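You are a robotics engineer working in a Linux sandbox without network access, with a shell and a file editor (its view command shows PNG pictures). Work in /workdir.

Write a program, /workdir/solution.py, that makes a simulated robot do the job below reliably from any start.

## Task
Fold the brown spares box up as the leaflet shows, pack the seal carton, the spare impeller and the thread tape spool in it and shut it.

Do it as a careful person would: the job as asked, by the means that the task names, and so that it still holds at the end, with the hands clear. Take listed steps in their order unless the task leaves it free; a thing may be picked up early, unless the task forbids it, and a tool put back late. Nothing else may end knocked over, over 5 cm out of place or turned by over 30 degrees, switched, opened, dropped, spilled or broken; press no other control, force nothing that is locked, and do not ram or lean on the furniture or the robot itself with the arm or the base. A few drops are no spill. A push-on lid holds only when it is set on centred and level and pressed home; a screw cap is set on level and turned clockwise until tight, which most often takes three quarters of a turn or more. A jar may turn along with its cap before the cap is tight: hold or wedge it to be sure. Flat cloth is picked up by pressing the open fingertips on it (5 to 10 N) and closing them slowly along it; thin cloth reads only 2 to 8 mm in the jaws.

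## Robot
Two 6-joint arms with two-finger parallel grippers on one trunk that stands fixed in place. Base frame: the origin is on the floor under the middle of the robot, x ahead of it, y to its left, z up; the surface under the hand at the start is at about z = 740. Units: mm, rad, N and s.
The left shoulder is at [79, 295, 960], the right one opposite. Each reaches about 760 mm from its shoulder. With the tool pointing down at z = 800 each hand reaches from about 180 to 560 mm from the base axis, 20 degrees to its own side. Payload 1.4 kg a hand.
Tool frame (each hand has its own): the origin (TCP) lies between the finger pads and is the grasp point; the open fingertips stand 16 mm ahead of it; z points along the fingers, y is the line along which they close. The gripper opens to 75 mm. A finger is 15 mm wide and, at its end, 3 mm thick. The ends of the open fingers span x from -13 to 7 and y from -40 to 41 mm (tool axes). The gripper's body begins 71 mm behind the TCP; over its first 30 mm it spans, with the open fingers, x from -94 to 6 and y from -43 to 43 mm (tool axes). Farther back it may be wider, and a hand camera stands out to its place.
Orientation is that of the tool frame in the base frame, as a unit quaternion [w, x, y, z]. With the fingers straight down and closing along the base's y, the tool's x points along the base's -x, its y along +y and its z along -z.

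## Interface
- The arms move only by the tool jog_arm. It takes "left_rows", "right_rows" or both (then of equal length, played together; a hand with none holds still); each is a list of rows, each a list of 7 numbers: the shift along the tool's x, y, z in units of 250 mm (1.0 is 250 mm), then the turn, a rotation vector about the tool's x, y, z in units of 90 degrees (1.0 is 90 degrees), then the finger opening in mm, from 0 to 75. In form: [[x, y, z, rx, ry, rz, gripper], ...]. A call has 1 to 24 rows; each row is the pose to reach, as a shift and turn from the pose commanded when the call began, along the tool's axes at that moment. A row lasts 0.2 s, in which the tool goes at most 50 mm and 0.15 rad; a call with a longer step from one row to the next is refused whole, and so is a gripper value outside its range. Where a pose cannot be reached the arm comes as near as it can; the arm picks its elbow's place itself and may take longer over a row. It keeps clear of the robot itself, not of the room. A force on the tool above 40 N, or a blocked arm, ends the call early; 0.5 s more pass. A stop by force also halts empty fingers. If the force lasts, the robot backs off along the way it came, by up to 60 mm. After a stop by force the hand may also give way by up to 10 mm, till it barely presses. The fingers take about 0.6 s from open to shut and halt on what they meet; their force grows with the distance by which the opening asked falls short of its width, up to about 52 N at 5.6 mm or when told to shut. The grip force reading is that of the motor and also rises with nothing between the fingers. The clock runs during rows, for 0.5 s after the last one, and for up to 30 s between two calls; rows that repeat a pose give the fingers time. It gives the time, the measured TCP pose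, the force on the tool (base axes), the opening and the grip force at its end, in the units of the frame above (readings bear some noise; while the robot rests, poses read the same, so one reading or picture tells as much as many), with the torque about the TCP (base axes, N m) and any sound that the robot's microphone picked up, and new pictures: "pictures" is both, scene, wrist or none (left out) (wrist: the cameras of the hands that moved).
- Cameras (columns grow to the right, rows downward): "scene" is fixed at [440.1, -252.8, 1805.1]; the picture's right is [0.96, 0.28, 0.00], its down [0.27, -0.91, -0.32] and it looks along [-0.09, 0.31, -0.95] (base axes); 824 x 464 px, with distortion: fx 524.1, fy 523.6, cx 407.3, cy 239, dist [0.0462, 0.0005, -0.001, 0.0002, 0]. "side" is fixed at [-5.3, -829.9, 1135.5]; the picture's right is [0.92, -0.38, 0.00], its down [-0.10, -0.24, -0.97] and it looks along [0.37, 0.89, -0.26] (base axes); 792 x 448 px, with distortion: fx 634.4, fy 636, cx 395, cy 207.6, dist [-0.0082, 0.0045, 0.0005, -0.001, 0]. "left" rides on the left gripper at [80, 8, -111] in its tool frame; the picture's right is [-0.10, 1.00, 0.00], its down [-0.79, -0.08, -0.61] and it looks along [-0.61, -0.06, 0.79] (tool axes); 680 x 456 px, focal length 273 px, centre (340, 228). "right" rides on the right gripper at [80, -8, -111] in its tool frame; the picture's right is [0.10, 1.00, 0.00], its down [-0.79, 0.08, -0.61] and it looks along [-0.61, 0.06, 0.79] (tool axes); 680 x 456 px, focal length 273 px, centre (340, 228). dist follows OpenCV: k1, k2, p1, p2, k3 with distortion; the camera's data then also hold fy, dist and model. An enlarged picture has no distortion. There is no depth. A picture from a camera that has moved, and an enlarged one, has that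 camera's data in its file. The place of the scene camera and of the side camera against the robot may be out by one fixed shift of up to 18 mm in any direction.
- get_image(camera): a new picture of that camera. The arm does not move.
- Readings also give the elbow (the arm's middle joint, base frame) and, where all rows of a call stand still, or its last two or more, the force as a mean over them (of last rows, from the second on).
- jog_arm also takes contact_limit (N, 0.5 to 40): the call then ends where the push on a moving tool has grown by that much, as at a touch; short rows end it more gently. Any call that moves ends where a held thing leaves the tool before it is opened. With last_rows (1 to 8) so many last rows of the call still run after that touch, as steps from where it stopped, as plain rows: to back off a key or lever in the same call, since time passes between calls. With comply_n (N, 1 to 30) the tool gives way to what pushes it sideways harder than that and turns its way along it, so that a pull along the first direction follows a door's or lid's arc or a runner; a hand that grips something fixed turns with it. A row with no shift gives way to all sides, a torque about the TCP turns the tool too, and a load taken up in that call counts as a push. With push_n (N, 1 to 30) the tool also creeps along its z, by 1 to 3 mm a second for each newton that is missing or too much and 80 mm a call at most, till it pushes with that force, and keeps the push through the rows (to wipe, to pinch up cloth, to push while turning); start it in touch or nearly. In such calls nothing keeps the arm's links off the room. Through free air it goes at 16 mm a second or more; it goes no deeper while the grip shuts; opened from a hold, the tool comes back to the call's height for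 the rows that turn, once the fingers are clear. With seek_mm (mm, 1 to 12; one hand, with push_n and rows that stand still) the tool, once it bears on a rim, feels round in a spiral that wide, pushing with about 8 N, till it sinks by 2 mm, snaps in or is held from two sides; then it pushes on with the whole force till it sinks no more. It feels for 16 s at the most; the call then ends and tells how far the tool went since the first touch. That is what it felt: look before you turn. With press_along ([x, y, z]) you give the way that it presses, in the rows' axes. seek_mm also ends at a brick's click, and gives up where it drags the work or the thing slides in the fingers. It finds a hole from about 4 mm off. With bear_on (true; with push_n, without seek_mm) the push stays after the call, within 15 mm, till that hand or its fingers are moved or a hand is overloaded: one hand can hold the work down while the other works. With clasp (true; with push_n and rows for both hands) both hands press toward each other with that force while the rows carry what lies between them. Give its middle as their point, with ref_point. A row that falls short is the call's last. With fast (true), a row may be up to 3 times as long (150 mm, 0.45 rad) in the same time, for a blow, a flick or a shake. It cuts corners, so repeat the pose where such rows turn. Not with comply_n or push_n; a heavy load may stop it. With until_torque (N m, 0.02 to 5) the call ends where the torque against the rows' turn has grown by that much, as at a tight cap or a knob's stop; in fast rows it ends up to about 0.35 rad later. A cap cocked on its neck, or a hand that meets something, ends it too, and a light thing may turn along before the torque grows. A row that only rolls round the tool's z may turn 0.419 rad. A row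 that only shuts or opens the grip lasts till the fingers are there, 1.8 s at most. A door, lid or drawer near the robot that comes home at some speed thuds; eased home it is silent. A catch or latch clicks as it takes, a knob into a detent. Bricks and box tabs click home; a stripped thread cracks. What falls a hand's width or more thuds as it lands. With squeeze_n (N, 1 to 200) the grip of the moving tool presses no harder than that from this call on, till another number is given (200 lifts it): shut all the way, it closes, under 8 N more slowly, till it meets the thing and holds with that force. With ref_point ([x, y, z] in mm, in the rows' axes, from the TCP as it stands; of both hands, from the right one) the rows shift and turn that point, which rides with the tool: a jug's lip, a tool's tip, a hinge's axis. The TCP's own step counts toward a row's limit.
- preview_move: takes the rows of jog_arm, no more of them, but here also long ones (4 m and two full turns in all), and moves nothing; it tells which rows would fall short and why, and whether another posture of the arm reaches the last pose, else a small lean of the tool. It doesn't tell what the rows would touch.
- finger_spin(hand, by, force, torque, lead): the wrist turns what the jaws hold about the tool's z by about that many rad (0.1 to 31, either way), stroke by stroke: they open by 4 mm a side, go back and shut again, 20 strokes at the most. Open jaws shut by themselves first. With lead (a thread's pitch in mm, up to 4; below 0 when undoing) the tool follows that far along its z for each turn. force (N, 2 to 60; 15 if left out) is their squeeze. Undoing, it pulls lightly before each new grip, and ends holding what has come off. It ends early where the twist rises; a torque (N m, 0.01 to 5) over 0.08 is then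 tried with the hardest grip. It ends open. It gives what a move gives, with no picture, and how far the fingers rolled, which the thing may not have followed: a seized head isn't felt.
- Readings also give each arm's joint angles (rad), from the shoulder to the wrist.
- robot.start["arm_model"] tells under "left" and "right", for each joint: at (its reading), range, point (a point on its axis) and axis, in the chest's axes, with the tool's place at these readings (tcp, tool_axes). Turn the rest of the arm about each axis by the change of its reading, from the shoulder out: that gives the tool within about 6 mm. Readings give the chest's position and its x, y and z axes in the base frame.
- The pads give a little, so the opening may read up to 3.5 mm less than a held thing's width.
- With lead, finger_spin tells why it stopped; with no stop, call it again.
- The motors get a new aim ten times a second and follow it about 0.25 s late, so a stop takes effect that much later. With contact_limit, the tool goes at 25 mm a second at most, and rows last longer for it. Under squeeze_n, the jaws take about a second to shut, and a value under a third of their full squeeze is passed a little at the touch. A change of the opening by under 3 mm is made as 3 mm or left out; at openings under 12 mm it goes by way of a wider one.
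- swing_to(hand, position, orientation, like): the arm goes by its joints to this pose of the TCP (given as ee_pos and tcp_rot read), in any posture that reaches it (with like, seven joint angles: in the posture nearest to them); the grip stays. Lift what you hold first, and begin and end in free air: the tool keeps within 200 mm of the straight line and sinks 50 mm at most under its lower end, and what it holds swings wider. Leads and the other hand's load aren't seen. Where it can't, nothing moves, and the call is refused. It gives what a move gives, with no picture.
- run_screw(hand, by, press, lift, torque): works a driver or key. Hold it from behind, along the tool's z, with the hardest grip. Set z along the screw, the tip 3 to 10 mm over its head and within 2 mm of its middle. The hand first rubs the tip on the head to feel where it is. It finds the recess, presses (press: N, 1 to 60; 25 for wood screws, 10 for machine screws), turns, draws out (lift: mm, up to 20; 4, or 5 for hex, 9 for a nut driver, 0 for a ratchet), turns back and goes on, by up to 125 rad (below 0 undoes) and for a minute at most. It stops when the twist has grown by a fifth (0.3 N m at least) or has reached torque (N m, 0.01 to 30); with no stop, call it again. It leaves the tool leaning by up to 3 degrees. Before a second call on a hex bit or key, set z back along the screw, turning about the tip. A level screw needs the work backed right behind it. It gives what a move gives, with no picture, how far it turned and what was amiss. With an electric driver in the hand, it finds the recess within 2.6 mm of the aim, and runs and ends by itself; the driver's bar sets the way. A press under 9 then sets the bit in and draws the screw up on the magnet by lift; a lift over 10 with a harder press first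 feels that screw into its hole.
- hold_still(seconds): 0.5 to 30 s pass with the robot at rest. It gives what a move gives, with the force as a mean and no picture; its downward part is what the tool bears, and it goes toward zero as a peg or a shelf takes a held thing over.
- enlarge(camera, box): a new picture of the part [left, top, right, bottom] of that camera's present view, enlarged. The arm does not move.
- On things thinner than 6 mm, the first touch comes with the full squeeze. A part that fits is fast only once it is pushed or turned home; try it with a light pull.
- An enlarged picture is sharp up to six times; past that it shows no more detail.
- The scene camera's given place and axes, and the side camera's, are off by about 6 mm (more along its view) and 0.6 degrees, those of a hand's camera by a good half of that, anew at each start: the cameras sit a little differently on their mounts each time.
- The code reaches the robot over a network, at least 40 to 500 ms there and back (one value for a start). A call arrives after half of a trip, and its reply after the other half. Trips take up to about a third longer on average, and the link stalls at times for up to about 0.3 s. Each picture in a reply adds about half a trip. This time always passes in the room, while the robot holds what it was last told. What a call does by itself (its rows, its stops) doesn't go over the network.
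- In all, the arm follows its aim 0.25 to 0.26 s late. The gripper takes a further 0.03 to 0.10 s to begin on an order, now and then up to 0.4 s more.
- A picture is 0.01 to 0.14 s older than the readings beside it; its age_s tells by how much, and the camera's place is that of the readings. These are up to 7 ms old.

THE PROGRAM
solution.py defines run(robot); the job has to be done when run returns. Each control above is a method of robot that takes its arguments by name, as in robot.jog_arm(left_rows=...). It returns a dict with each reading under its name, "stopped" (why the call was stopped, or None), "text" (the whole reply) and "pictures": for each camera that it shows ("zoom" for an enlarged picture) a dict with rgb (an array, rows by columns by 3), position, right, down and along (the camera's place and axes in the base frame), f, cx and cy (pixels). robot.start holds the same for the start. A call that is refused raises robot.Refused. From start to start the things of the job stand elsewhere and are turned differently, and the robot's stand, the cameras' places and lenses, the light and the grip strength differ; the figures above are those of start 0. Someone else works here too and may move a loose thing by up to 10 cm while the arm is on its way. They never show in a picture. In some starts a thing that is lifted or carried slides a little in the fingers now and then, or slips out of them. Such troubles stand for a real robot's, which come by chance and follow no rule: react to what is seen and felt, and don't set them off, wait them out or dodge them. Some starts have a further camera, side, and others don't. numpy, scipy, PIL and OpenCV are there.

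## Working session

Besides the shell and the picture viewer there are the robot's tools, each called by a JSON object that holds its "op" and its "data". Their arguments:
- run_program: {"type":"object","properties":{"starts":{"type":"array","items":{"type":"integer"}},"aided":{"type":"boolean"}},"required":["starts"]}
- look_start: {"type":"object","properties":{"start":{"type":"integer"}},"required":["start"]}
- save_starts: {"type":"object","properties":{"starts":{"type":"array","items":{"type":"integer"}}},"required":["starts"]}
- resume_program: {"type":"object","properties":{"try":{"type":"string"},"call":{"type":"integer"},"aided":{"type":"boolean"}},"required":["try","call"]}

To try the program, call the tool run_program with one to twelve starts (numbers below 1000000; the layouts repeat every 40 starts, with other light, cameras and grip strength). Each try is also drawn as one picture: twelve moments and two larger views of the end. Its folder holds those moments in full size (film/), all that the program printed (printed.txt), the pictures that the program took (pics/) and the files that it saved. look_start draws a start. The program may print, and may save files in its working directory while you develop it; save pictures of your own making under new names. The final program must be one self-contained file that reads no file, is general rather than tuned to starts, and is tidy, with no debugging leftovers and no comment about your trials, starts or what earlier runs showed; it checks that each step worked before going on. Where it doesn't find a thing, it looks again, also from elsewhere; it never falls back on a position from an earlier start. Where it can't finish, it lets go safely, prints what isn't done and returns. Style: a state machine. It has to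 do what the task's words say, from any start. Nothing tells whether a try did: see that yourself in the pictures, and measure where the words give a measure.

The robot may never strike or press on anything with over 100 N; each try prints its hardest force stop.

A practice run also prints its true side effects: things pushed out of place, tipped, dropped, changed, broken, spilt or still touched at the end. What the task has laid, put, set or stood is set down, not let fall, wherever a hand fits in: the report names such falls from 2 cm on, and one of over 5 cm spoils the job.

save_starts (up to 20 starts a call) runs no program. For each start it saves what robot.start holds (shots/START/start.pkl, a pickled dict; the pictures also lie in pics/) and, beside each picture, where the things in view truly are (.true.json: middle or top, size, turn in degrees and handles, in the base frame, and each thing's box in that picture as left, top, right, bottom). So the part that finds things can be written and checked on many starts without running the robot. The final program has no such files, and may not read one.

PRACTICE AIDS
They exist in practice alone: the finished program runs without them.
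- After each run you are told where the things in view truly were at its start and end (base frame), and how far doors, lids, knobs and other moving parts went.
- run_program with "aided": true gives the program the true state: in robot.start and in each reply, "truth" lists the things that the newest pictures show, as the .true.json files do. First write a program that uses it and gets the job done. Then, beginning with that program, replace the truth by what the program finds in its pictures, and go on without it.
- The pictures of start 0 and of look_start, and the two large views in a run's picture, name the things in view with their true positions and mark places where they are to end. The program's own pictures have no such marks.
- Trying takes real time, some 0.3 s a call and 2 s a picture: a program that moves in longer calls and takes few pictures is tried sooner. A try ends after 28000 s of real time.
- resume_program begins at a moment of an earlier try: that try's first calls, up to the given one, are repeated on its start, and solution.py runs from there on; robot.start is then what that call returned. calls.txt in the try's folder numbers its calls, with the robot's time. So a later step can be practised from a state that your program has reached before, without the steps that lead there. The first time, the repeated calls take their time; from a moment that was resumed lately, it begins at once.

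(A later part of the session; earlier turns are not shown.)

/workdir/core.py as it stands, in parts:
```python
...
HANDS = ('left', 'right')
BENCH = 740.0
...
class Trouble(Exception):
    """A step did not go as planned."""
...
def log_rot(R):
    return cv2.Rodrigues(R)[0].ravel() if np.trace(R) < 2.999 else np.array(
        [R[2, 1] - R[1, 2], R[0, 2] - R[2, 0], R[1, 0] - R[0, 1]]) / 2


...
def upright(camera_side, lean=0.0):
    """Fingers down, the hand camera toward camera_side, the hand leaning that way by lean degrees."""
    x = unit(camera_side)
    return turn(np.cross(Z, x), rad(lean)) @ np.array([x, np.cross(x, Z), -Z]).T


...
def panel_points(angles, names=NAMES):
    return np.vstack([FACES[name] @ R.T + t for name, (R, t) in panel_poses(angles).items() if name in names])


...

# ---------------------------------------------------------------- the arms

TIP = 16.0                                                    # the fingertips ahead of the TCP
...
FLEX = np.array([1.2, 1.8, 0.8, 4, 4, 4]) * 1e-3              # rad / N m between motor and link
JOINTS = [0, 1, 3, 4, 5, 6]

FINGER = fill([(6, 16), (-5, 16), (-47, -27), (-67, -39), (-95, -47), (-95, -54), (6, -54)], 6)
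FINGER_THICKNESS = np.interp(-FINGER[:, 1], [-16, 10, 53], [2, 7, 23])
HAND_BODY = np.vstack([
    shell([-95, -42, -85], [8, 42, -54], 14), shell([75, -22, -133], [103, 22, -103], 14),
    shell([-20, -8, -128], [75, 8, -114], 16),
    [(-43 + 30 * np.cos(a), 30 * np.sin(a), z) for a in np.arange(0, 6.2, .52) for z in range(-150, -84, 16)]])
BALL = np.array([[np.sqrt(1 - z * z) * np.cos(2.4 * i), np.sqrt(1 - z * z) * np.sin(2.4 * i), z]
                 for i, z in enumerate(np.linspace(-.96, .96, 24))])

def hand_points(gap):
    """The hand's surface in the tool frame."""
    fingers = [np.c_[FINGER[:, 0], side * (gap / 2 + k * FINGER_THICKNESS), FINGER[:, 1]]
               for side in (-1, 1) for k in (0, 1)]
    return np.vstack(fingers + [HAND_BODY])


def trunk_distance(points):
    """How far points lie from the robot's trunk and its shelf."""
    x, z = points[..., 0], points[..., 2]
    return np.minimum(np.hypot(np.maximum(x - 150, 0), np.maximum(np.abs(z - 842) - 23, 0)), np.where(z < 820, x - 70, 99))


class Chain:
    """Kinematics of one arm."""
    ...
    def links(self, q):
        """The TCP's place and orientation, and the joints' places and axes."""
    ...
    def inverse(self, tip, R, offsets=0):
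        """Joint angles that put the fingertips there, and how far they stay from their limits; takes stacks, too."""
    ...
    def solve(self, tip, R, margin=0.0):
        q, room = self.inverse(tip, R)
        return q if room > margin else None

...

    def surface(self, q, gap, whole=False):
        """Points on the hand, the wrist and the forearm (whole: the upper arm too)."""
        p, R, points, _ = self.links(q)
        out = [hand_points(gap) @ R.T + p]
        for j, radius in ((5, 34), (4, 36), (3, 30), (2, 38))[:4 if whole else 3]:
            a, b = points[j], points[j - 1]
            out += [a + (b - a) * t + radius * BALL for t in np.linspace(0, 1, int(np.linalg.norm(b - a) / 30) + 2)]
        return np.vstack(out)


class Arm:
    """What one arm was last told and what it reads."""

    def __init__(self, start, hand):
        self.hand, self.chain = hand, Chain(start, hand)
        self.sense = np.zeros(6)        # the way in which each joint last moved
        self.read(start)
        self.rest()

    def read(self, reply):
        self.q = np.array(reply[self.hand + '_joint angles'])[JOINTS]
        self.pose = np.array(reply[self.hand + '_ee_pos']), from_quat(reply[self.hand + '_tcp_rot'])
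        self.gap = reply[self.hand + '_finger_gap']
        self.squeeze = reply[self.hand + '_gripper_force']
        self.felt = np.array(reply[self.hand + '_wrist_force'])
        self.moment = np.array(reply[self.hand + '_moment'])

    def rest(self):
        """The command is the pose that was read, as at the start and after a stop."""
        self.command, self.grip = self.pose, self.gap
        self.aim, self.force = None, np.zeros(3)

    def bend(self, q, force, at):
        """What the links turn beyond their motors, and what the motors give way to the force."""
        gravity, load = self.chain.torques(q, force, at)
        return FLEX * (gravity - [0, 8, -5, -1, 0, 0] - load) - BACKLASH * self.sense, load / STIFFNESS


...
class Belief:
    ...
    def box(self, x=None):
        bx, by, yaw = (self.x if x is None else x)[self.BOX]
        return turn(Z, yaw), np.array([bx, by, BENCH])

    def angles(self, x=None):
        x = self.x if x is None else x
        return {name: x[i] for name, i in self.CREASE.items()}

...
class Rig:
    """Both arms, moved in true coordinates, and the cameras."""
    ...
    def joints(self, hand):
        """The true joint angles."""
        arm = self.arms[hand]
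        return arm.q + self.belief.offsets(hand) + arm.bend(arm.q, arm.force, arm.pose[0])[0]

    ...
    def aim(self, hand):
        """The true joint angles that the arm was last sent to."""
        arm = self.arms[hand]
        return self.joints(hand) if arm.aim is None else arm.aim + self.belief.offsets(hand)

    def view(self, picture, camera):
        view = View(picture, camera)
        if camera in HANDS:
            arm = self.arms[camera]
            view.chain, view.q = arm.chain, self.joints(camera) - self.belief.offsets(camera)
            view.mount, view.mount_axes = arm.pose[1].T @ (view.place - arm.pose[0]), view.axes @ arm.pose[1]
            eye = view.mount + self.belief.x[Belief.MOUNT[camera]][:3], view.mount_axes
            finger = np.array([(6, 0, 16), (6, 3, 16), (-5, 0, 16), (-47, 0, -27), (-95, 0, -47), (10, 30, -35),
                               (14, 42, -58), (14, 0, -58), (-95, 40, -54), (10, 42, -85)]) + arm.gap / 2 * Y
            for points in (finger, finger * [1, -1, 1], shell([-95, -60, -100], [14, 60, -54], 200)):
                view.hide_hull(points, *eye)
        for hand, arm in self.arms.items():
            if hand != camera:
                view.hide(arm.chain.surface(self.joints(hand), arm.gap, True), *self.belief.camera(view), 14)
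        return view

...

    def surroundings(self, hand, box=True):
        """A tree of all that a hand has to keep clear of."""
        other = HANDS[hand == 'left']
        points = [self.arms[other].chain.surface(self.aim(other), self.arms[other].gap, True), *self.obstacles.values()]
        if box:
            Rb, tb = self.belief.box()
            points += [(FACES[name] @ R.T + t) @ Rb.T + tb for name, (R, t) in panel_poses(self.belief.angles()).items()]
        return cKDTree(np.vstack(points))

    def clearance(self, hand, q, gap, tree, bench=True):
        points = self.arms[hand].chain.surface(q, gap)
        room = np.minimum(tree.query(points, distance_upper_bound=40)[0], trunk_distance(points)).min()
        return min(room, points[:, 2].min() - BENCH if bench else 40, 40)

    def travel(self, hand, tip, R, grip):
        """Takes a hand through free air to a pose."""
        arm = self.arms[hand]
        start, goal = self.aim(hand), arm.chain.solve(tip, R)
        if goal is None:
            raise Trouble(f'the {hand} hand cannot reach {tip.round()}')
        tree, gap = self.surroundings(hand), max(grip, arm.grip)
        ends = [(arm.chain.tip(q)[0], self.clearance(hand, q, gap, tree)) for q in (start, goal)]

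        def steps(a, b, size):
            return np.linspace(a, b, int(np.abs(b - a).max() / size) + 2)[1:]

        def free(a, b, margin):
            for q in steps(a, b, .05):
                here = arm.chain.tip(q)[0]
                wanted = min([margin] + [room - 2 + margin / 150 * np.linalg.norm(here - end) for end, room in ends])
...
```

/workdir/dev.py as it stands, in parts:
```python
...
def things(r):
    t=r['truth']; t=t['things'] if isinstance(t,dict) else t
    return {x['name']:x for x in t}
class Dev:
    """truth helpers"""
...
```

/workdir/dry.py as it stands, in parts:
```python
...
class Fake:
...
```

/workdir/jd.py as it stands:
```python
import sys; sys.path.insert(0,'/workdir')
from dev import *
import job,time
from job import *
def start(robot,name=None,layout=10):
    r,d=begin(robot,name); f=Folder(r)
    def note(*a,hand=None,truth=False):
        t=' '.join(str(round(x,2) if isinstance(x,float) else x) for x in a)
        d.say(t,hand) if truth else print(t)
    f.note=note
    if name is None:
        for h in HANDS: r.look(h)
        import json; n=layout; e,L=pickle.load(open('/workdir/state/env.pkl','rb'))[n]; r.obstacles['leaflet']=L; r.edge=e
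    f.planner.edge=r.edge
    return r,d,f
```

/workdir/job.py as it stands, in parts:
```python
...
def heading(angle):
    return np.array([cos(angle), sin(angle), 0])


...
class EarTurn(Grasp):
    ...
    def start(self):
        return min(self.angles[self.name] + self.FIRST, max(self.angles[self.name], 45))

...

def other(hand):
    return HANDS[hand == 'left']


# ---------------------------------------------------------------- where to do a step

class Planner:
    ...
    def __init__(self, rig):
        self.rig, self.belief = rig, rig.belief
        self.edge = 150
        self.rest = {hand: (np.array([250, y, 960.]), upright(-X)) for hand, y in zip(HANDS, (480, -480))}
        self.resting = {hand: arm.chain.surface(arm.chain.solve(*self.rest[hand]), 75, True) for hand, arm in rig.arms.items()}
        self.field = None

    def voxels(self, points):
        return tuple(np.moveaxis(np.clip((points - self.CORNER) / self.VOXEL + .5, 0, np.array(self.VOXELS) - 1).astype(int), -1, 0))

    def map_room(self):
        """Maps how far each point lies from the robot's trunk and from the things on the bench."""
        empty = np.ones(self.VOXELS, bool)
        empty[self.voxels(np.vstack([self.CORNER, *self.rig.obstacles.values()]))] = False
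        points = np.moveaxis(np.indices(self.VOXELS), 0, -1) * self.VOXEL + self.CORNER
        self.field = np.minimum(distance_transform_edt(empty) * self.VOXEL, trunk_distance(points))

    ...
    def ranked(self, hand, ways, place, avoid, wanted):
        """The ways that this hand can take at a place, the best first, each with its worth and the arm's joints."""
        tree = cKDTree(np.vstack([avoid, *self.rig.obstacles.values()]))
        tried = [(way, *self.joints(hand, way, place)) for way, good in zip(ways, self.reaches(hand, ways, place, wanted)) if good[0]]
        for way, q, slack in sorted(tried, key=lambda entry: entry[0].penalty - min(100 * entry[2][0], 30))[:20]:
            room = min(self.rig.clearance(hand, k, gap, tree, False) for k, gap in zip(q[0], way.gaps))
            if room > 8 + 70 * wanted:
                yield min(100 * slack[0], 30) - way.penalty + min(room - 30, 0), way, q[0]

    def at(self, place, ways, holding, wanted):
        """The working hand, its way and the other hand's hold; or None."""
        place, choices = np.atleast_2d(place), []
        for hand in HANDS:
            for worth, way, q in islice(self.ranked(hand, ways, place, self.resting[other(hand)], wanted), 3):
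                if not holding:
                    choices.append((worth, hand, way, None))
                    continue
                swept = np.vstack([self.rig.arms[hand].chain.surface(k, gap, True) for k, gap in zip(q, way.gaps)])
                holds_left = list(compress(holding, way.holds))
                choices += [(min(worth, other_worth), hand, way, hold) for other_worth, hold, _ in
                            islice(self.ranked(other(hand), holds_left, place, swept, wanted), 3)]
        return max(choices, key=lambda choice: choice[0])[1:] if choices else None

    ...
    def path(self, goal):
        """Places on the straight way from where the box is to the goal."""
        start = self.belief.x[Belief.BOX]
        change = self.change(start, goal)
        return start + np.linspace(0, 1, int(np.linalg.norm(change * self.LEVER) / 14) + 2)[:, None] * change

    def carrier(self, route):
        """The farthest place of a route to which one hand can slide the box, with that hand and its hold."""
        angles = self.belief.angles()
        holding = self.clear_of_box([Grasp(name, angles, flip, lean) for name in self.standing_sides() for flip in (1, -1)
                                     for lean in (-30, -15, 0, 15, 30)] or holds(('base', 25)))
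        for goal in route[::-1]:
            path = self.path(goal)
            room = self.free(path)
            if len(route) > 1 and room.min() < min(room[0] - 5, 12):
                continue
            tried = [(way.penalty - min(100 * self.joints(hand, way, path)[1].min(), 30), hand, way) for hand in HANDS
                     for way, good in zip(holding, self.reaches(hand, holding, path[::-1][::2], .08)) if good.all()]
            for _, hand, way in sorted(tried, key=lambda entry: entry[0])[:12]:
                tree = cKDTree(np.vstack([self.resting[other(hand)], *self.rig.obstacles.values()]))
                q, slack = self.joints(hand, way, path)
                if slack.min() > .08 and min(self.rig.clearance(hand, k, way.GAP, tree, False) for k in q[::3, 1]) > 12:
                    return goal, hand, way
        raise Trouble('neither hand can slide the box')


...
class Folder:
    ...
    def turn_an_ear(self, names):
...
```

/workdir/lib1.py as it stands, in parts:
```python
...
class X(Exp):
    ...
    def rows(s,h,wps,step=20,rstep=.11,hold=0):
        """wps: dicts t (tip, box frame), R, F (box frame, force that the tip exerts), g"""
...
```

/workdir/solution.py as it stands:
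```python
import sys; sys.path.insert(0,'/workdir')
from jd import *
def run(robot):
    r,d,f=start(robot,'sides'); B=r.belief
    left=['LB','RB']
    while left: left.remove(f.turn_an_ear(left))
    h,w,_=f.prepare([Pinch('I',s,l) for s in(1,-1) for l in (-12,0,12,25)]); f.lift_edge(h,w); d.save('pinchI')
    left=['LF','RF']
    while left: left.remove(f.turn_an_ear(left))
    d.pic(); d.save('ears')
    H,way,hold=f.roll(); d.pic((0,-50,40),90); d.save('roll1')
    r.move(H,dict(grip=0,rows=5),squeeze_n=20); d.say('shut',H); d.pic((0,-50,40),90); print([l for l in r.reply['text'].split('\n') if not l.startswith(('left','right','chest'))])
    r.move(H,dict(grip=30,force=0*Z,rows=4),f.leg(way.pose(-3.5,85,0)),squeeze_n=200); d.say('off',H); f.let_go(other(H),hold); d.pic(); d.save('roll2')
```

View /workdir/m.png

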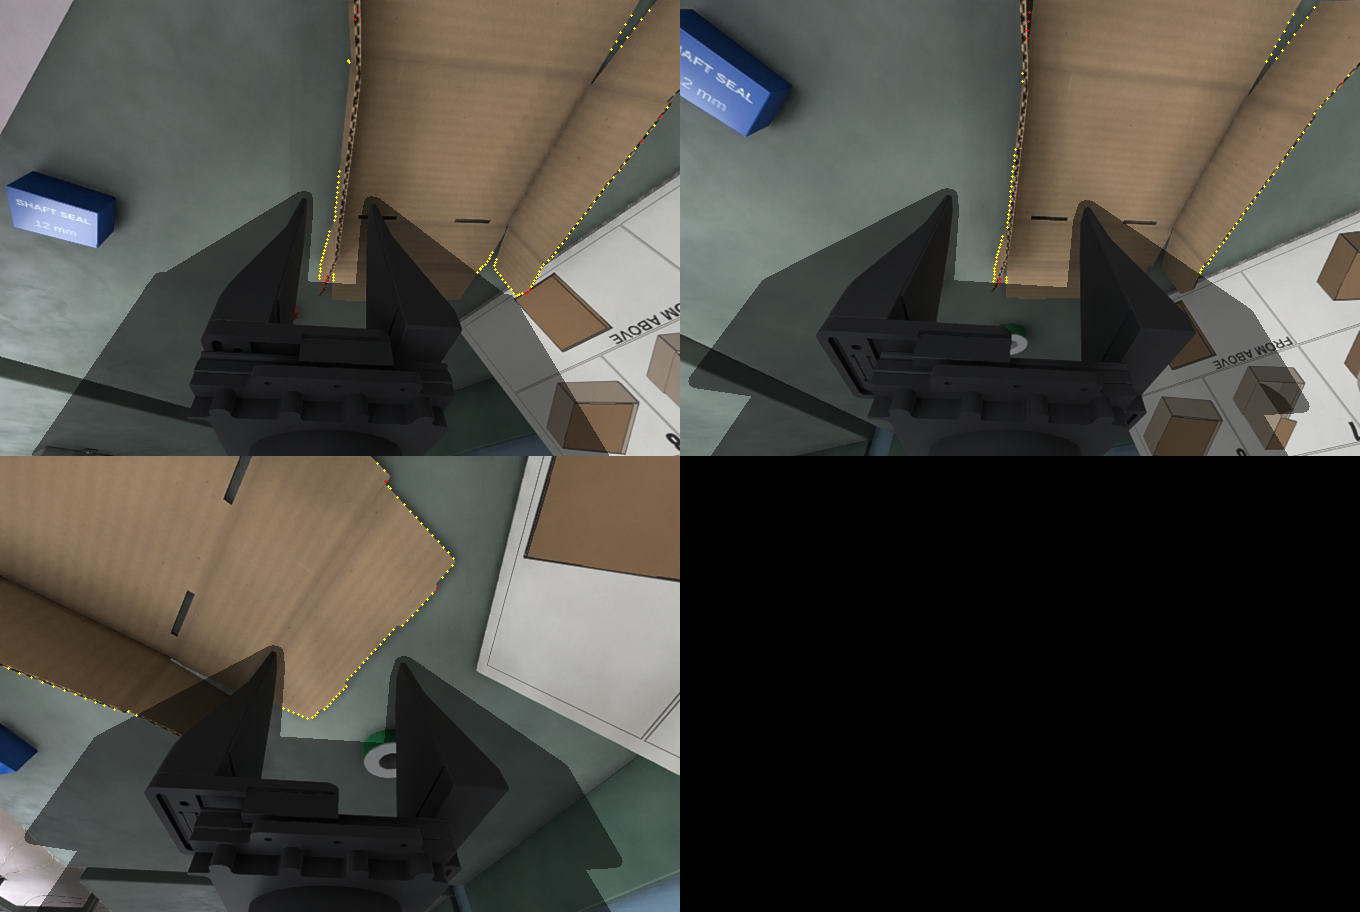

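{"op": "resume_program", "data": {"try": "043_start10", "call": 99, "aided": true}}

```text
start 10: the program crashed; ended at 304 s after 22 calls; force stops 0; side effects: sp box front is still touched; sp box inner is still touched; picture: runs/045_start10/film.png
truly, at the start (base frame, mm): brown spares box middle [392.0, -16.0, 741.0], turned 45.0 degrees; seal carton middle [253.0, -260.0, 752.0], turned 23.0 degrees; brown spares box inside top [391.0, -15.0, 743.0], turned 45.0 degrees; spare impeller middle [469.0, -253.0, 751.0], turned -74.0 degrees; thread tape spool middle [620.0, -203.0, 749.0], turned -129.0 degrees; brown spares box left back ear middle [246.0, -31.0, 741.0], turned to 0.0 degrees (shut 90.0, open 0.0); brown spares box back wall middle [326.0, 50.0, 741.0], turned to -0.0 degrees (shut 90.0, open 0.0); brown spares box left front ear middle [377.0, -162.0, 741.0], turned to -0.0 degrees (shut 90.0, open 0.0); brown spares box left lid wing middle [188.0, 43.0, 741.0], turned to 0.0 degrees (shut 90.0, open 0.0); brown spares box lid middle [263.0, 113.0, 741.0], turned to -0.0 degrees (shut 90.0, open 0.0); brown spares box left side middle [311.0, -97.0, 741.0], turned to -0.0 degrees (shut 90.0, open 0.0); brown spares box lid flap middle [203.0, 173.0, 741.0], turned to 0.0 degrees (shut 90.0, open 0.0); brown spares box right back ear middle [407.0, 130.0, 741.0], turned to 0.0 degrees (shut 90.0, open 0.0); brown spares box right lid wing middle [333.0, 188.0, 741.0], turned to 0.0 degrees (shut 90.0, open 0.0); brown spares box front wall middle [459.0, -83.0, 741.0], turned to -0.0 degrees (shut 90.0, open 0.0); brown spares box wall top middle [481.0, -105.0, 741.0], turned to -0.0 degrees (shut 90.0, open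 0.0)
truly, at the end (base frame, mm): brown spares box middle [407.0, -27.0, 742.0], turned 65.0 degrees; seal carton middle [253.0, -260.0, 752.0], turned 23.0 degrees; brown spares box inside top [406.0, -26.0, 743.0], turned 65.0 degrees; spare impeller middle [469.0, -253.0, 751.0], turned -74.0 degrees; thread tape spool middle [620.0, -203.0, 749.0], turned -129.0 degrees; brown spares box inner wall middle [548.0, -93.0, 741.0], turned to -0.1 degrees (shut 90.0, open 0.0); brown spares box wall top middle [520.0, -80.0, 741.0], turned to 0.2 degrees (shut 90.0, open 0.0); brown spares box front wall middle [492.0, -67.0, 741.0], turned to 0.0 degrees (shut 90.0, open 0.0); brown spares box left back ear middle [284.0, -72.0, 769.0], turned to -9.8 degrees (shut 90.0, open 0.0); brown spares box right front ear middle [531.0, 19.0, 769.0], turned to -12.6 degrees (shut 90.0, open 0.0); brown spares box left front ear middle [450.0, -151.0, 768.0], turned to -9.7 degrees (shut 90.0, open 0.0); brown spares box back wall middle [322.0, 13.0, 742.0], turned to -0.3 degrees (shut 90.0, open 0.0); brown spares box left side middle [369.0, -107.0, 769.0], turned to 85.2 degrees (shut 90.0, open 0.0); brown spares box lid middle [241.0, 51.0, 741.0], turned to 0.2 degrees (shut 90.0, open 0.0); brown spares box right back ear middle [365.0, 98.0, 769.0], turned to -12.8 degrees (shut 90.0, open 0.0); brown spares box left lid wing middle [195.0, -40.0, 742.0], turned to 0.2 degrees (shut 90.0, open 0.0)
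truly, parts that move: brown spares box left back ear turns from 90 (shut) to 0 (open) degrees: 0 at the start, -9.8 to 0 on the way, -9.8 at the end; brown spares box back wall turns from 90 (shut) to 0 (open) degrees: -0 at the start, -0.3 to -0 on the way, -0.3 at the end; brown spares box left front ear turns from 90 (shut) to 0 (open) degrees: -0 at the start, -9.7 to -0 on the way, -9.7 at the end; brown spares box left lid wing turns from 90 (shut) to 0 (open) degrees: 0 at the start, 0 to 0.2 on the way, 0.2 at the end; brown spares box lid turns from 90 (shut) to 0 (open) degrees: -0 at the start, -0 to 0.2 on the way, 0.2 at the end; brown spares box left side turns from 90 (shut) to 0 (open) degrees: -0 at the start, -0 to 86.9 on the way, 85.2 at the end; brown spares box lid flap turns from 90 (shut) to 0 (open) degrees: 0 at the start, 0 to 0 on the way, 0 at the end; brown spares box right back ear turns from 90 (shut) to 0 (open) degrees: 0 at the start, -12.8 to 0 on the way, -12.8 at the end
slide right ('L', 1, 0) [400. -20.] 65.1
 seen {} fit 0.89 {'L': 85.2} [407, -27] 65.0
plan left ('LB', 1, 0) ('I', -150, 30, 0)
Traceback (most recent call last):
  File "solution.py", line 6, in run
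    while left: left.remove(f.turn_an_ear(left))
                            ~~~~~~~~~~~~~^^^^^^
  File "/workdir/job.py", line 580, in turn_an_ear
    self.turn_ear(hand, way)
    ~~~~~~~~~~~~~^^^^^^^^^^^
  File "/workdir/job.py", line 586, in turn_ear
    self.approach(hand, way.first(40), 62)
    ~~~~~~~~~~~~~^^^^^^^^^^^^^^^^^^^^^^^^^
  File "/workdir/job.py", line 404, in approach
    self.rig.travel(hand, **self.leg(pose), grip=grip)
    ~~~~~~~~~~~~~~~^^^^^^^^^^^^^^^^^^^^^^^^^^^^^^^^^^^
  File "/workdir/core.py", line 713, in travel
    return self.play(hand, [self.row(hand, q, grip, np.zeros(3), tip) for q in path + [goal]], squeeze_n=200)
           ~~~~~~~~~^^^^^^^^^^^^^^^^^^^^^^^^^^^^^^^^^^^^^^^^^^^^^^^^^^^^^^^^^^^^^^^^^^^^^^^^^^^^^^^^^^^^^^^^^
  File "/workdir/core.py", line 658, in play
    raise Trouble(f'a move was stopped: {stop}')
core.Trouble: a move was stopped: out of reach
```

View /workdir/runs/045_start10/film.png

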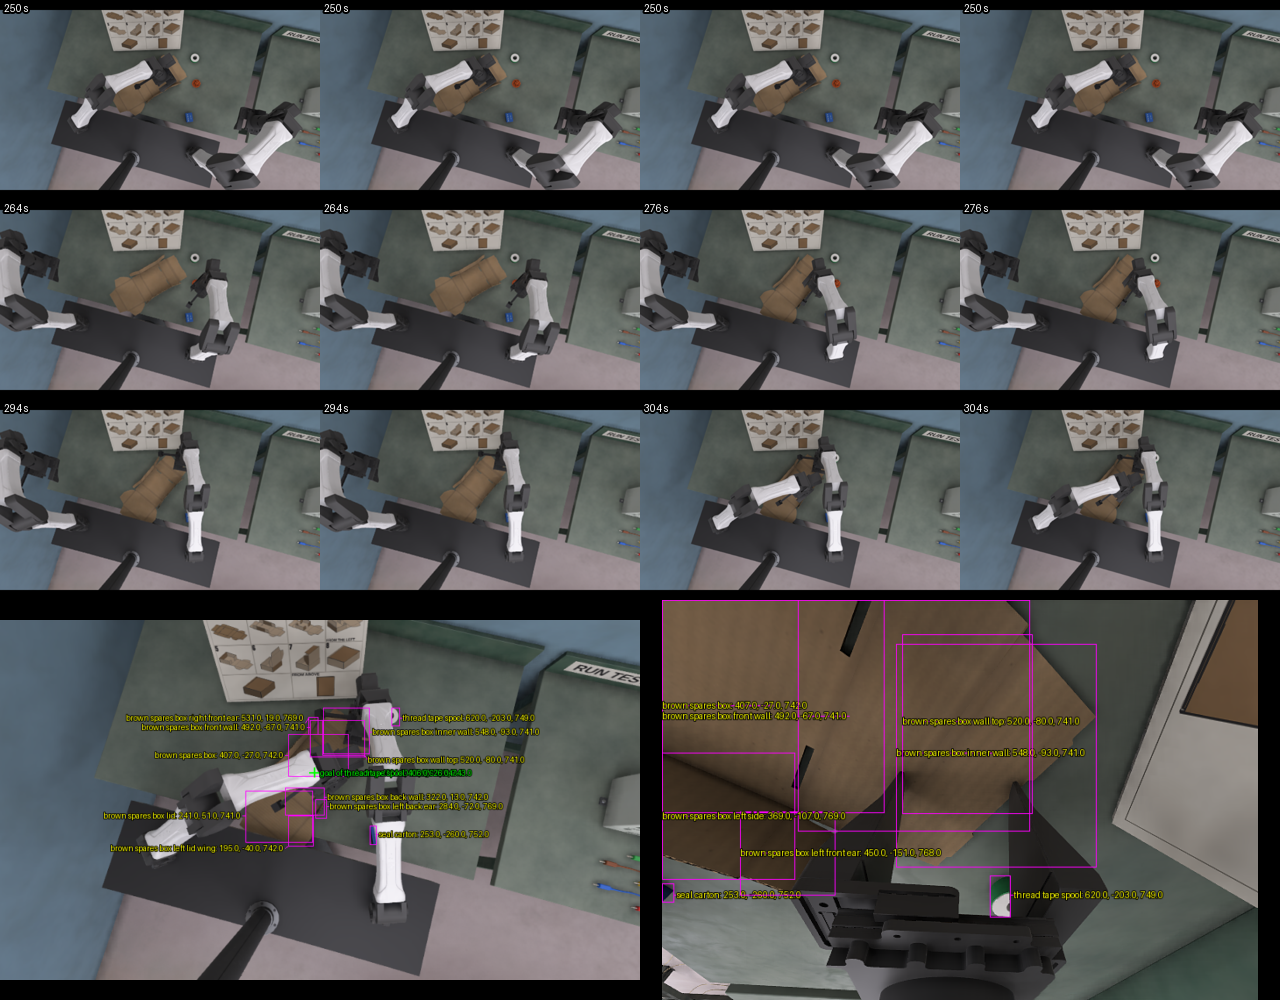

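```bash
cd /workdir && python - <<'E'
s=open('core.py').read()
s=s.replace("raise Trouble(f'a move was stopped: {stop}')","raise Trouble(f'a move was stopped: {stop}' + ' / ' + self.reply['text'][:400])")
open('core.py','w').write(s)
E
cat > t6.py <<'E'
import sys; from jd import *
import dry
F=dry.Fake(10); Rig.look=lambda s,h,**k: 1; Dev.say=Dev.save=Dev.pic=lambda *a,**k:None
r,d,f=start(F,'sides')
orig=Rig.play
def play(s,hand,rows,**o):
    if len(rows)>20:
        tree=s.surroundings(hand); ch=s.arms[hand].chain; oth=s.arms[other(hand)]; T=cKDTree(oth.chain.surface(oth.q,oth.gap,True))
        for p,R,g in rows[::2]:
            q,room=ch.inverse(p+16*R[:,2],R); print(hand,p,q.round(2).tolist(),round(room,2),round(s.clearance(hand,q,g,tree)),round(T.query(ch.surface(q,g,True))[0].min()))
        print()
    return orig(s,hand,rows,**o)
Rig.play=play
try: f.turn_an_ear(['LB','RB'])
except Trouble as e: print(e)
E
python t6.py 2>&1 | tail -22
```

```text
left [377.2  85.8 883.5] [0.59, 0.68, 1.31, 1.19, 1.6, 0.17] 0.52 40 103
left [358.   45.  871.9] [0.69, 0.73, 1.27, 1.18, 1.6, 0.24] 0.53 40 94
left [333.5   6.3 859.8] [0.8, 0.78, 1.23, 1.17, 1.61, 0.31] 0.55 40 62
left [303.9 -29.8 847.1] [0.91, 0.83, 1.2, 1.16, 1.61, 0.37] 0.56 36 32
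left [269.5 -62.4 834. ] [1.02, 0.88, 1.16, 1.15, 1.61, 0.44] 0.58 22 20

left [273.9 -55.1 800.1] [0.99, 0.88, 1.28, 1.0, 1.59, 0.41] 0.8 5 37
left [275.9 -52.  799.8] [0.99, 0.88, 1.3, 0.98, 1.57, 0.32] 0.83 7 38
left [279.5 -47.9 799.5] [0.99, 0.88, 1.3, 0.98, 1.57, 0.15] 0.83 8 38
left [283.8 -44.5 799.3] [1.0, 0.88, 1.3, 0.98, 1.57, -0.02] 0.83 10 37
left [288.6 -42.  799.4] [1.0, 0.88, 1.3, 0.98, 1.57, -0.19] 0.83 11 37
left [294.2 -40.1 799.6] [1.01, 0.87, 1.3, 0.98, 1.57, -0.36] 0.83 12 37
left [301.1 -39.3 799.9] [1.01, 0.87, 1.31, 0.98, 1.57, -0.52] 0.83 14 37
left [307.9 -39.6 799.8] [1.01, 0.87, 1.31, 0.98, 1.57, -0.69] 0.84 14 37
left [314.6 -41.  799.8] [1.01, 0.87, 1.31, 0.98, 1.57, -0.86] 0.84 14 38
left [321.  -43.6 799.7] [1.01, 0.87, 1.32, 0.97, 1.57, -1.03] 0.84 14 38
left [326.8 -47.2 799.6] [1.01, 0.86, 1.32, 0.97, 1.57, -1.2] 0.85 13 39
left [331.9 -51.7 799.5] [1.01, 0.86, 1.33, 0.97, 1.57, -1.37] 0.85 12 39
left [336.2 -57.  799.4] [1.01, 0.86, 1.33, 0.97, 1.57, -1.55] 0.85 10 40
left [339.6 -63.  799.3] [1.01, 0.86, 1.34, 0.97, 1.57, -1.72] 0.86 8 40
left [342.2 -69.2 799.2] [1.01, 0.85, 1.34, 0.96, 1.57, -1.89] 0.43 7 41
```

```bash
cd /workdir && cp solution.py exp_ears.py && cat > solution.py <<'E'
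import sys; sys.path.insert(0,'/workdir')
from jd import *
def run(robot):
    r,d,f=start(robot); B=r.belief; B.x[:24]=0
    rng=np.random.default_rng(1); out=[]; L=r.arms['left']; Rr=r.arms['right']
    for k,(tip,hd,lean) in enumerate([((540,-90,820),95,0),((400,-50,830),180,20),((330,20,830),270,30),((430,40,830),60,-10)]):
        r.travel('left',np.array([300,380,900.]),upright(-X),70)
        try: r.travel('right',np.array(tip,float),upright(heading(hd),lean),70)
        except Trouble as e: print(e); continue
        T=cKDTree(Rr.chain.surface(Rr.q,70,True)); n=0
        while n<22:
            R=upright(heading(rng.uniform(0,360)),rng.uniform(-10,35)); goal=np.array([rng.uniform(230,520),rng.uniform(-200,150),rng.uniform(780,860)])
            ts=[goal+np.array([0,1,0])*s for s in np.linspace(132,0,23)]
            qs=[L.chain.solve(t,R,.1) for t in ts]
            if any(q is None for q in qs): continue
            ds=[T.query(L.chain.surface(q,70,True))[0].min() for q in qs]
            if ds[0]<60 or ds[-1]>8 or min(trunk_distance(L.chain.surface(q,70)).min() for q in qs)<40: continue
            n+=1; p0,R0=L.command
            rows=[[*map(float,R0.T@(t-16*R[:,2]-p0)/250),*map(float,log_rot(R0.T@R)/rad(90)),70.] for t in ts]
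            try: txt=robot.preview_move(left_rows=rows)['text']
            except robot.Refused as e: txt='REF '+str(e)
            out.append((Rr.q.copy(),qs,ds,txt))
            if len(out)<3: print(txt[:700],np.round(ds))
    pickle.dump(out,open('/workdir/state/selfclear.pkl','wb'))
E
```

```text
(no output)
```

{"op": "run_program", "data": {"starts": [10], "aided": true}}

```text
start 10: the program ran to its end; ended at 72 s after 79 calls; force stops 0; side effects: none; picture: runs/046_start10/film.png
truly, at the start (base frame, mm): brown spares box middle [392.0, -16.0, 741.0], turned 45.0 degrees; seal carton middle [253.0, -260.0, 752.0], turned 23.0 degrees; brown spares box inside top [391.0, -15.0, 743.0], turned 45.0 degrees; spare impeller middle [469.0, -253.0, 751.0], turned -74.0 degrees; thread tape spool middle [620.0, -203.0, 749.0], turned -129.0 degrees; brown spares box left back ear middle [246.0, -31.0, 741.0], turned to 0.0 degrees (shut 90.0, open 0.0); brown spares box back wall middle [326.0, 50.0, 741.0], turned to -0.0 degrees (shut 90.0, open 0.0); brown spares box left front ear middle [377.0, -162.0, 741.0], turned to -0.0 degrees (shut 90.0, open 0.0); brown spares box left lid wing middle [188.0, 43.0, 741.0], turned to 0.0 degrees (shut 90.0, open 0.0); brown spares box lid middle [263.0, 113.0, 741.0], turned to -0.0 degrees (shut 90.0, open 0.0); brown spares box left side middle [311.0, -97.0, 741.0], turned to -0.0 degrees (shut 90.0, open 0.0); brown spares box lid flap middle [203.0, 173.0, 741.0], turned to 0.0 degrees (shut 90.0, open 0.0); brown spares box right back ear middle [407.0, 130.0, 741.0], turned to 0.0 degrees (shut 90.0, open 0.0); brown spares box right lid wing middle [333.0, 188.0, 741.0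], turned to 0.0 degrees (shut 90.0, open 0.0); brown spares box front wall middle [459.0, -83.0, 741.0], turned to -0.0 degrees (shut 90.0, open 0.0); brown spares box wall top middle [481.0, -105.0, 741.0], turned to -0.0 degrees (shut 90.0, open 0.0)
truly, at the end (base frame, mm): brown spares box middle [392.0, -16.0, 741.0], turned 45.0 degrees; seal carton middle [253.0, -260.0, 752.0], turned 23.0 degrees; brown spares box inside top [391.0, -15.0, 743.0], turned 45.0 degrees; spare impeller middle [469.0, -253.0, 751.0], turned -74.0 degrees; thread tape spool middle [620.0, -203.0, 749.0], turned -129.0 degrees; brown spares box back wall middle [326.0, 50.0, 741.0], turned to -0.0 degrees (shut 90.0, open 0.0); brown spares box left back ear middle [246.0, -31.0, 741.0], turned to 0.0 degrees (shut 90.0, open 0.0); brown spares box left side middle [311.0, -97.0, 741.0], turned to -0.0 degrees (shut 90.0, open 0.0); brown spares box lid middle [263.0, 113.0, 741.0], turned to -0.0 degrees (shut 90.0, open 0.0); brown spares box right back ear middle [407.0, 130.0, 741.0], turned to 0.0 degrees (shut 90.0, open 0.0); brown spares box right side middle [473.0, 64.0, 741.0], turned to -0.0 degrees (shut 90.0, open 0.0); brown spares box left lid wing middle [188.0, 43.0, 741.0], turned to 0.0 degrees (shut 90.0, open 0.0); brown spares box front wall middle [459.0, -83.0, 741.0], turned to -0.0 degrees (shut 90.0, open 0.0); brown spares box right lid wing middle [333.0, 188.0, 741.0], turned to 0.0 degrees (shut 90.0, open 0.0); brown spares box left front ear middle [377.0, -162.0, 741.0], turned to -0.0 degrees (shut 90.0, open 0.0); brown spares box wall top middle [481.0, -105.0, 741.0], turned to -0.0 degrees (shut 90.0, open 0.0)
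truly, parts that move: brown spares box left back ear turns from 90 (shut) to 0 (open) degrees: 0 at the start, 0 to 0 on the way, 0 at the end; brown spares box back wall turns from 90 (shut) to 0 (open) degrees: -0 at the start, -0 to -0 on the way, -0 at the end; brown spares box left front ear turns from 90 (shut) to 0 (open) degrees: -0 at the start, -0 to -0 on the way, -0 at the end; brown spares box left lid wing turns from 90 (shut) to 0 (open) degrees: 0 at the start, 0 to 0 on the way, 0 at the end; brown spares box lid turns from 90 (shut) to 0 (open) degrees: -0 at the start, -0 to -0 on the way, -0 at the end; brown spares box left side turns from 90 (shut) to 0 (open) degrees: -0 at the start, -0 to -0 on the way, -0 at the end; brown spares box lid flap turns from 90 (shut) to 0 (open) degrees: 0 at the start, 0 to 0 on the way, 0 at the end; brown spares box right back ear turns from 90 (shut) to 0 (open) degrees: 0 at the start, 0 to 0 on the way, 0 at the end
every row is in reach [81. 78. 75. 72. 69. 67. 62. 56. 50. 44. 38. 33. 27. 21. 16. 12.  9.  6.  3.  4.  4.  3.  3.]
every row is in reach [105.  99.  93.  88.  82.  76.  71.  65.  60.  55.  50.  45.  39.  34.  28.  23.  18.  14.   8.   2.   2.   2.   2.]
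the right hand cannot reach [430.  40. 830.]
```

```bash
cd /workdir && python - <<'E'
import pickle,collections
o=pickle.load(open('state/selfclear.pkl','rb'))
print(collections.Counter(t[3][:150] for t in o).most_common(8))
E
```

```text
[('every row is in reach', 26), ('left hand would fall short: row 19, 20, 21, 22, 23 (row 19: the arm would meet the other arm; short by 5.0 mm and 0.0 rad; no clear posture reaches th', 3), ('left hand would fall short: row 11, 12, 13, 14, 15, 16, 17, 18, 19, 20, 21, 22, 23 (row 11: the arm would meet the other arm; short by 5.0 mm and 0.0 ', 2), ('left hand would fall short: row 15, 16, 17, 18, 19, 20, 21, 22, 23 (row 15: the arm would meet the other arm; short by 7.0 mm and 0.0 rad; no clear po', 2), ('left hand would fall short: row 15, 16, 17, 18, 19, 20, 21, 22, 23 (row 15: the arm would meet the other arm; short by 6.0 mm and 0.0 rad; no clear po', 2), ('left hand would fall short: row 15, 16, 17, 18, 19, 20, 21, 22, 23 (row 15: the arm would meet the other arm; short by 5.0 mm and 0.0 rad; no clear po', 2), ('left hand would fall short: row 21, 22, 23 (row 21: the arm would meet the other arm; short by 5.0 mm and 0.0 rad; no clear posture reaches the last p', 2), ('left hand would fall short: row 19, 20, 21, 22, 23 (row 19: the arm would meet the other arm; short by 8.0 mm and 0.0 rad; no clear posture reaches th', 2)]
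```

```bash
cd /workdir && cat > t7.py <<'E'
import pickle,re
from dev import *
o=pickle.load(open('state/selfclear.pkl','rb')); st=pickle.load(open('shots/10/start.pkl','rb'))
L,R=Chain(st,'left'),Chain(st,'right')
def parts(ch,q):
    p,Rm,pts,_=ch.links(q); H=hand_points(70); n=len(H)-len(HAND_BODY)
    out={'fing':H[:n]@Rm.T+p}; HB=HAND_BODY
    out['cam']=HB[HB[:,0]>20]@Rm.T+p; out['body']=HB[HB[:,0]<=20]@Rm.T+p
    for (j,radius),nm in zip(((5,34),(4,36),(3,30),(2,38)),('w5','w4','fore','upper')):
        a,b=pts[j],pts[j-1]; out[nm]=np.vstack([a+(b-a)*t+radius*BALL for t in np.linspace(0,1,int(np.linalg.norm(b-a)/30)+2)])
    return out
res=[]
for qr,qs,ds,txt in o:
    m=re.search(r'row (\d+): (.*?);',txt); i=int(m.group(1))-1 if m else None
    if i is None: continue
    A,Bp=parts(L,qs[i]),parts(R,qr); d={(a,b):cKDTree(A[a]).query(Bp[b])[0].min() for a in A for b in Bp}; k=sorted(d,key=d.get)[:2]
    res.append((round(ds[i]),m.group(2)[-12:],[(x,round(d[x])) for x in k]))
for x in sorted(res): print(x)
E
python t7.py
```

```text
(1, 'he other arm', [(('fing', 'cam'), 1), (('body', 'cam'), 3)])
(1, 'he other arm', [(('fing', 'fing'), 1), (('body', 'fing'), 1)])
(1, 'he other arm', [(('fing', 'fing'), 1), (('fing', 'body'), 2)])
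(2, 'he other arm', [(('body', 'body'), 2), (('body', 'fing'), 2)])
(2, 'he other arm', [(('body', 'fing'), 2), (('cam', 'fing'), 2)])
(2, 'he other arm', [(('cam', 'cam'), 2), (('fing', 'fing'), 23)])
(2, 'he other arm', [(('cam', 'w5'), 2), (('cam', 'body'), 2)])
(2, 'he other arm', [(('fing', 'body'), 2), (('body', 'body'), 2)])
(2, 'he other arm', [(('fing', 'fing'), 2), (('body', 'fing'), 2)])
(2, 'he other arm', [(('fing', 'fing'), 2), (('fing', 'body'), 2)])
(2, 'he other arm', [(('w4', 'cam'), 2), (('w5', 'cam'), 4)])
(3, 'he other arm', [(('body', 'body'), 3), (('body', 'fing'), 3)])
(3, 'he other arm', [(('cam', 'cam'), 3), (('cam', 'body'), 10)])
(3, 'he other arm', [(('fing', 'fing'), 3), (('body', 'fing'), 3)])
(3, 'he other arm', [(('fing', 'fing'), 3), (('body', 'fing'), 4)])
(3, 'he other arm', [(('w4', 'cam'), 3), (('w5', 'cam'), 5)])
(3, 'he other arm', [(('w5', 'body'), 3), (('w4', 'body'), 5)])
(5, 'he other arm', [(('body', 'cam'), 5), (('fing', 'cam'), 10)])
(5, 'he other arm', [(('w5', 'cam'), 5), (('w4', 'cam'), 5)])
(5, 'he other arm', [(('w5', 'cam'), 5), (('w4', 'cam'), 7)])
(7, 'he other arm', [(('w4', 'cam'), 7), (('w5', 'cam'), 8)])
(10, 'he other arm', [(('cam', 'body'), 10), (('cam', 'cam'), 19)])
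(10, 'he other arm', [(('fing', 'fing'), 10), (('body', 'fing'), 14)])
(10, 'he other arm', [(('w5', 'cam'), 10), (('w4', 'cam'), 11)])
(11, 'he other arm', [(('w4', 'cam'), 11), (('w5', 'cam'), 12)])
(14, 'he other arm', [(('cam', 'cam'), 14), (('w4', 'w4'), 22)])
(14, 'he other arm', [(('w4', 'cam'), 14), (('w5', 'cam'), 15)])
(16, 'he other arm', [(('fing', 'fing'), 16), (('body', 'fing'), 19)])
(19, 'he other arm', [(('w4', 'cam'), 19), (('w5', 'cam'), 21)])
(20, 'he other arm', [(('body', 'cam'), 20), (('w4', 'body'), 22)])
(22, 'he other arm', [(('w4', 'w4'), 22), (('w5', 'w4'), 24)])
(31, 'he other arm', [(('w4', 'fore'), 31), (('w5', 'fore'), 33)])
(31, 'he other arm', [(('w4', 'upper'), 31), (('fore', 'upper'), 37)])
(32, 'he other arm', [(('w4', 'upper'), 32), (('fore', 'upper'), 42)])
(34, 'he other arm', [(('w4', 'fore'), 34), (('w5', 'fore'), 35)])
(45, 'he other arm', [(('w4', 'upper'), 45), (('w4', 'fore'), 52)])
(45, 'he other arm', [(('w4', 'upper'), 45), (('w4', 'fore'), 52)])
(48, 'he other arm', [(('w4', 'upper'), 48), (('w5', 'upper'), 49)])
(49, 'he other arm', [(('w4', 'upper'), 49), (('w5', 'upper'), 55)])
(50, 'he other arm', [(('w4', 'fore'), 50), (('w5', 'fore'), 52)])
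```

```bash
cd /workdir && python - <<'E'
s=open('core.py').read()
old=s[s.index("    def surface(self, q, gap, whole=False):"):s.index("class Arm:")]
new='''    def surface(self, q, gap, radii=LINKS[:3]):
        """Points on the hand and on the links behind it."""
        p, R, points, _ = self.links(q)
        out = [hand_points(gap) @ R.T + p]
        for a, b, radius in zip(points[::-1], points[-2::-1], radii):
            out += [a + (b - a) * t + radius * BALL for t in np.linspace(0, 1, int(np.linalg.norm(b - a) / 30) + 2)]
        return np.vstack(out)


'''
s=s.replace(old,new)
s=s.replace("JOINTS = [0, 1, 3, 4, 5, 6]\n","JOINTS = [0, 1, 3, 4, 5, 6]\nLINKS = (34, 36, 30, 38)                                      # radii of the links from the wrist to the upper arm\nKEPT_CLEAR = (34, 46, 54, 60)                                 # and what the robot keeps clear round them\n")
s=s.replace("arm.chain.surface(self.joints(hand), arm.gap, True)","arm.chain.surface(self.joints(hand), arm.gap, LINKS)")
old=s[s.index("    def surroundings(self"):s.index("    def travel(self")]
new='''    def surroundings(self, hand):
        """Trees of all that a hand has to keep clear of: the things, and the other arm."""
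        arm, (R, t) = self.arms[other(hand)], self.belief.box()
        return (cKDTree(np.vstack([panel_points(self.belief.angles()) @ R.T + t, *self.obstacles.values()])),
                cKDTree(arm.chain.surface(self.aim(other(hand)), arm.gap, KEPT_CLEAR)))

    def clearance(self, hand, q, gap, trees, bench=True):
        points, wider = (self.arms[hand].chain.surface(q, gap, radii) for radii in (LINKS[:3], KEPT_CLEAR))
        room = [tree.query(p, distance_upper_bound=40)[0].min() for tree, p in zip(trees, (points, wider))]
        return min(*room, trunk_distance(points).min(), points[:, 2].min() - BENCH if bench else 40, 40)

'''
s=s.replace(old,new)
s=s.replace("tree, gap = self.surroundings(hand)","trees, gap = self.surroundings(hand)").replace("self.clearance(hand, q, gap, tree)","self.clearance(hand, q, gap, trees)")
s=s.replace('''# ---------------------------------------------------------------- the arms
''','''# ---------------------------------------------------------------- the arms
''')
s=s.replace('''def hand_points(gap):''','''def other(hand):
    return HANDS[hand == 'left']


def hand_points(gap):''')
s=s.replace("raise Trouble(f'a move was stopped: {stop}' + ' / ' + self.reply['text'][:400])","raise Trouble(f'a move was stopped: {stop}' + ' / ' + self.reply['text'][:300])")
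open('core.py','w').write(s)
s=open('job.py').read()
s=s.replace('''def other(hand):
    return HANDS[hand == 'left']


''','')
s=s.replace("arm.chain.solve(*self.rest[hand]), 75, True)","arm.chain.solve(*self.rest[hand]), 75, KEPT_CLEAR)")
s=s.replace("        tree = cKDTree(np.vstack([avoid, *self.rig.obstacles.values()]))\n","        trees = self.things, cKDTree(avoid)\n")
s=s.replace("self.rig.clearance(hand, k, gap, tree, False)","self.rig.clearance(hand, k, gap, trees, False)")
s=s.replace("chain.surface(k, gap, True)","chain.surface(k, gap, KEPT_CLEAR)")
s=s.replace("                tree = cKDTree(np.vstack([self.resting[other(hand)], *self.rig.obstacles.values()]))\n","                trees = self.things, cKDTree(self.resting[other(hand)])\n")
s=s.replace("way.GAP, tree, False)","way.GAP, trees, False)")
s=s.replace('''        empty = np.ones(self.VOXELS, bool)
        empty[self.voxels(np.vstack([self.CORNER, *self.rig.obstacles.values()]))] = False
''','''        empty, self.things = np.ones(self.VOXELS, bool), cKDTree(np.vstack([self.CORNER, *self.rig.obstacles.values()]))
        empty[self.voxels(self.things.data)] = False
''')
s=s.replace("        self.field = None\n","        self.field = self.things = None\n")
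open('job.py','w').write(s)
E
cat t3.py; cp exp_ears.py solution.py; python dry.py 10 v 2>&1 | tail -5 | cut -c1-1500
```

```text
from dry import *
from jd import *
import time,glob
Rig.look=lambda s,h,**k: 1; Dev.fit=Dev.say=Dev.save=Dev.pic=lambda *a,**k:None
for n in map(int,sys.argv[2:]):
    F=Fake(n)
    for fn in glob.glob(f'shots/{n}/pics/*.true.json'): F.start['truth']+=json.load(open(fn))['things']
    r,d,f=start(F,layout=n); log=[]; t=time.time()
    if sys.argv[1]=='0': r.obstacles={'leaflet':r.obstacles['leaflet']}
    def note(*a,**k):
        if a[0]=='plan': log.append(a[2][0]+a[1][0])
        if a[0]=='slide': log.append(f'>{"S" if a[2][0]=="base" else ""}({a[3][0]:.0f},{a[3][1]:.0f},{a[4]:.0f})')
    f.note=note; b=r.belief.x[42:45].copy()
    try:
        while (todo:=[k for k in 'LR' if r.belief.angles()[k]<80]): f.stand(todo)
        left=['LB','RB']
        while left: left.remove(f.turn_an_ear(left))
        h,w,_=f.prepare([Pinch('I',s,l) for s in(1,-1) for l in (-12,0,12,25,35)]); f.lift_edge(h,w); left=['LF','RF']
        while left: left.remove(f.turn_an_ear(left))
        f.roll()
    except (Trouble,AssertionError) as e: log.append('FAIL '+str(e)[:40])
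    print(n,f'e{r.edge:.0f} ({b[0]:.0f},{b[1]:.0f},{deg(b[2]):.0f})',' '.join(log),f'{time.time()-t:.0f}s',flush=True)
calls 111 ["slide right ('L', 1, 0) [440.  20.] 385.1", "plan left ('RB', 1, 0) ('I', -150, 120, 0)", "slide left ('L', 1, 0) [400.  60.] 365.1", "plan left ('LB', -1, 0) ('I', -150, 210, 0)", "plan left ('I', 1, 25, 0) None", "plan right ('LF', 1, 0) ('lid', 150, 180, 0)", "slide left ('L', 1, 0) [380.  40.] 5.1", "plan right ('RF', -1, -12) ('lid', 150, 210, 0)", "plan right ('F', 1, 12, 0) ('lid', 150, 180, 0)", "['time: 0.0']", '']
```

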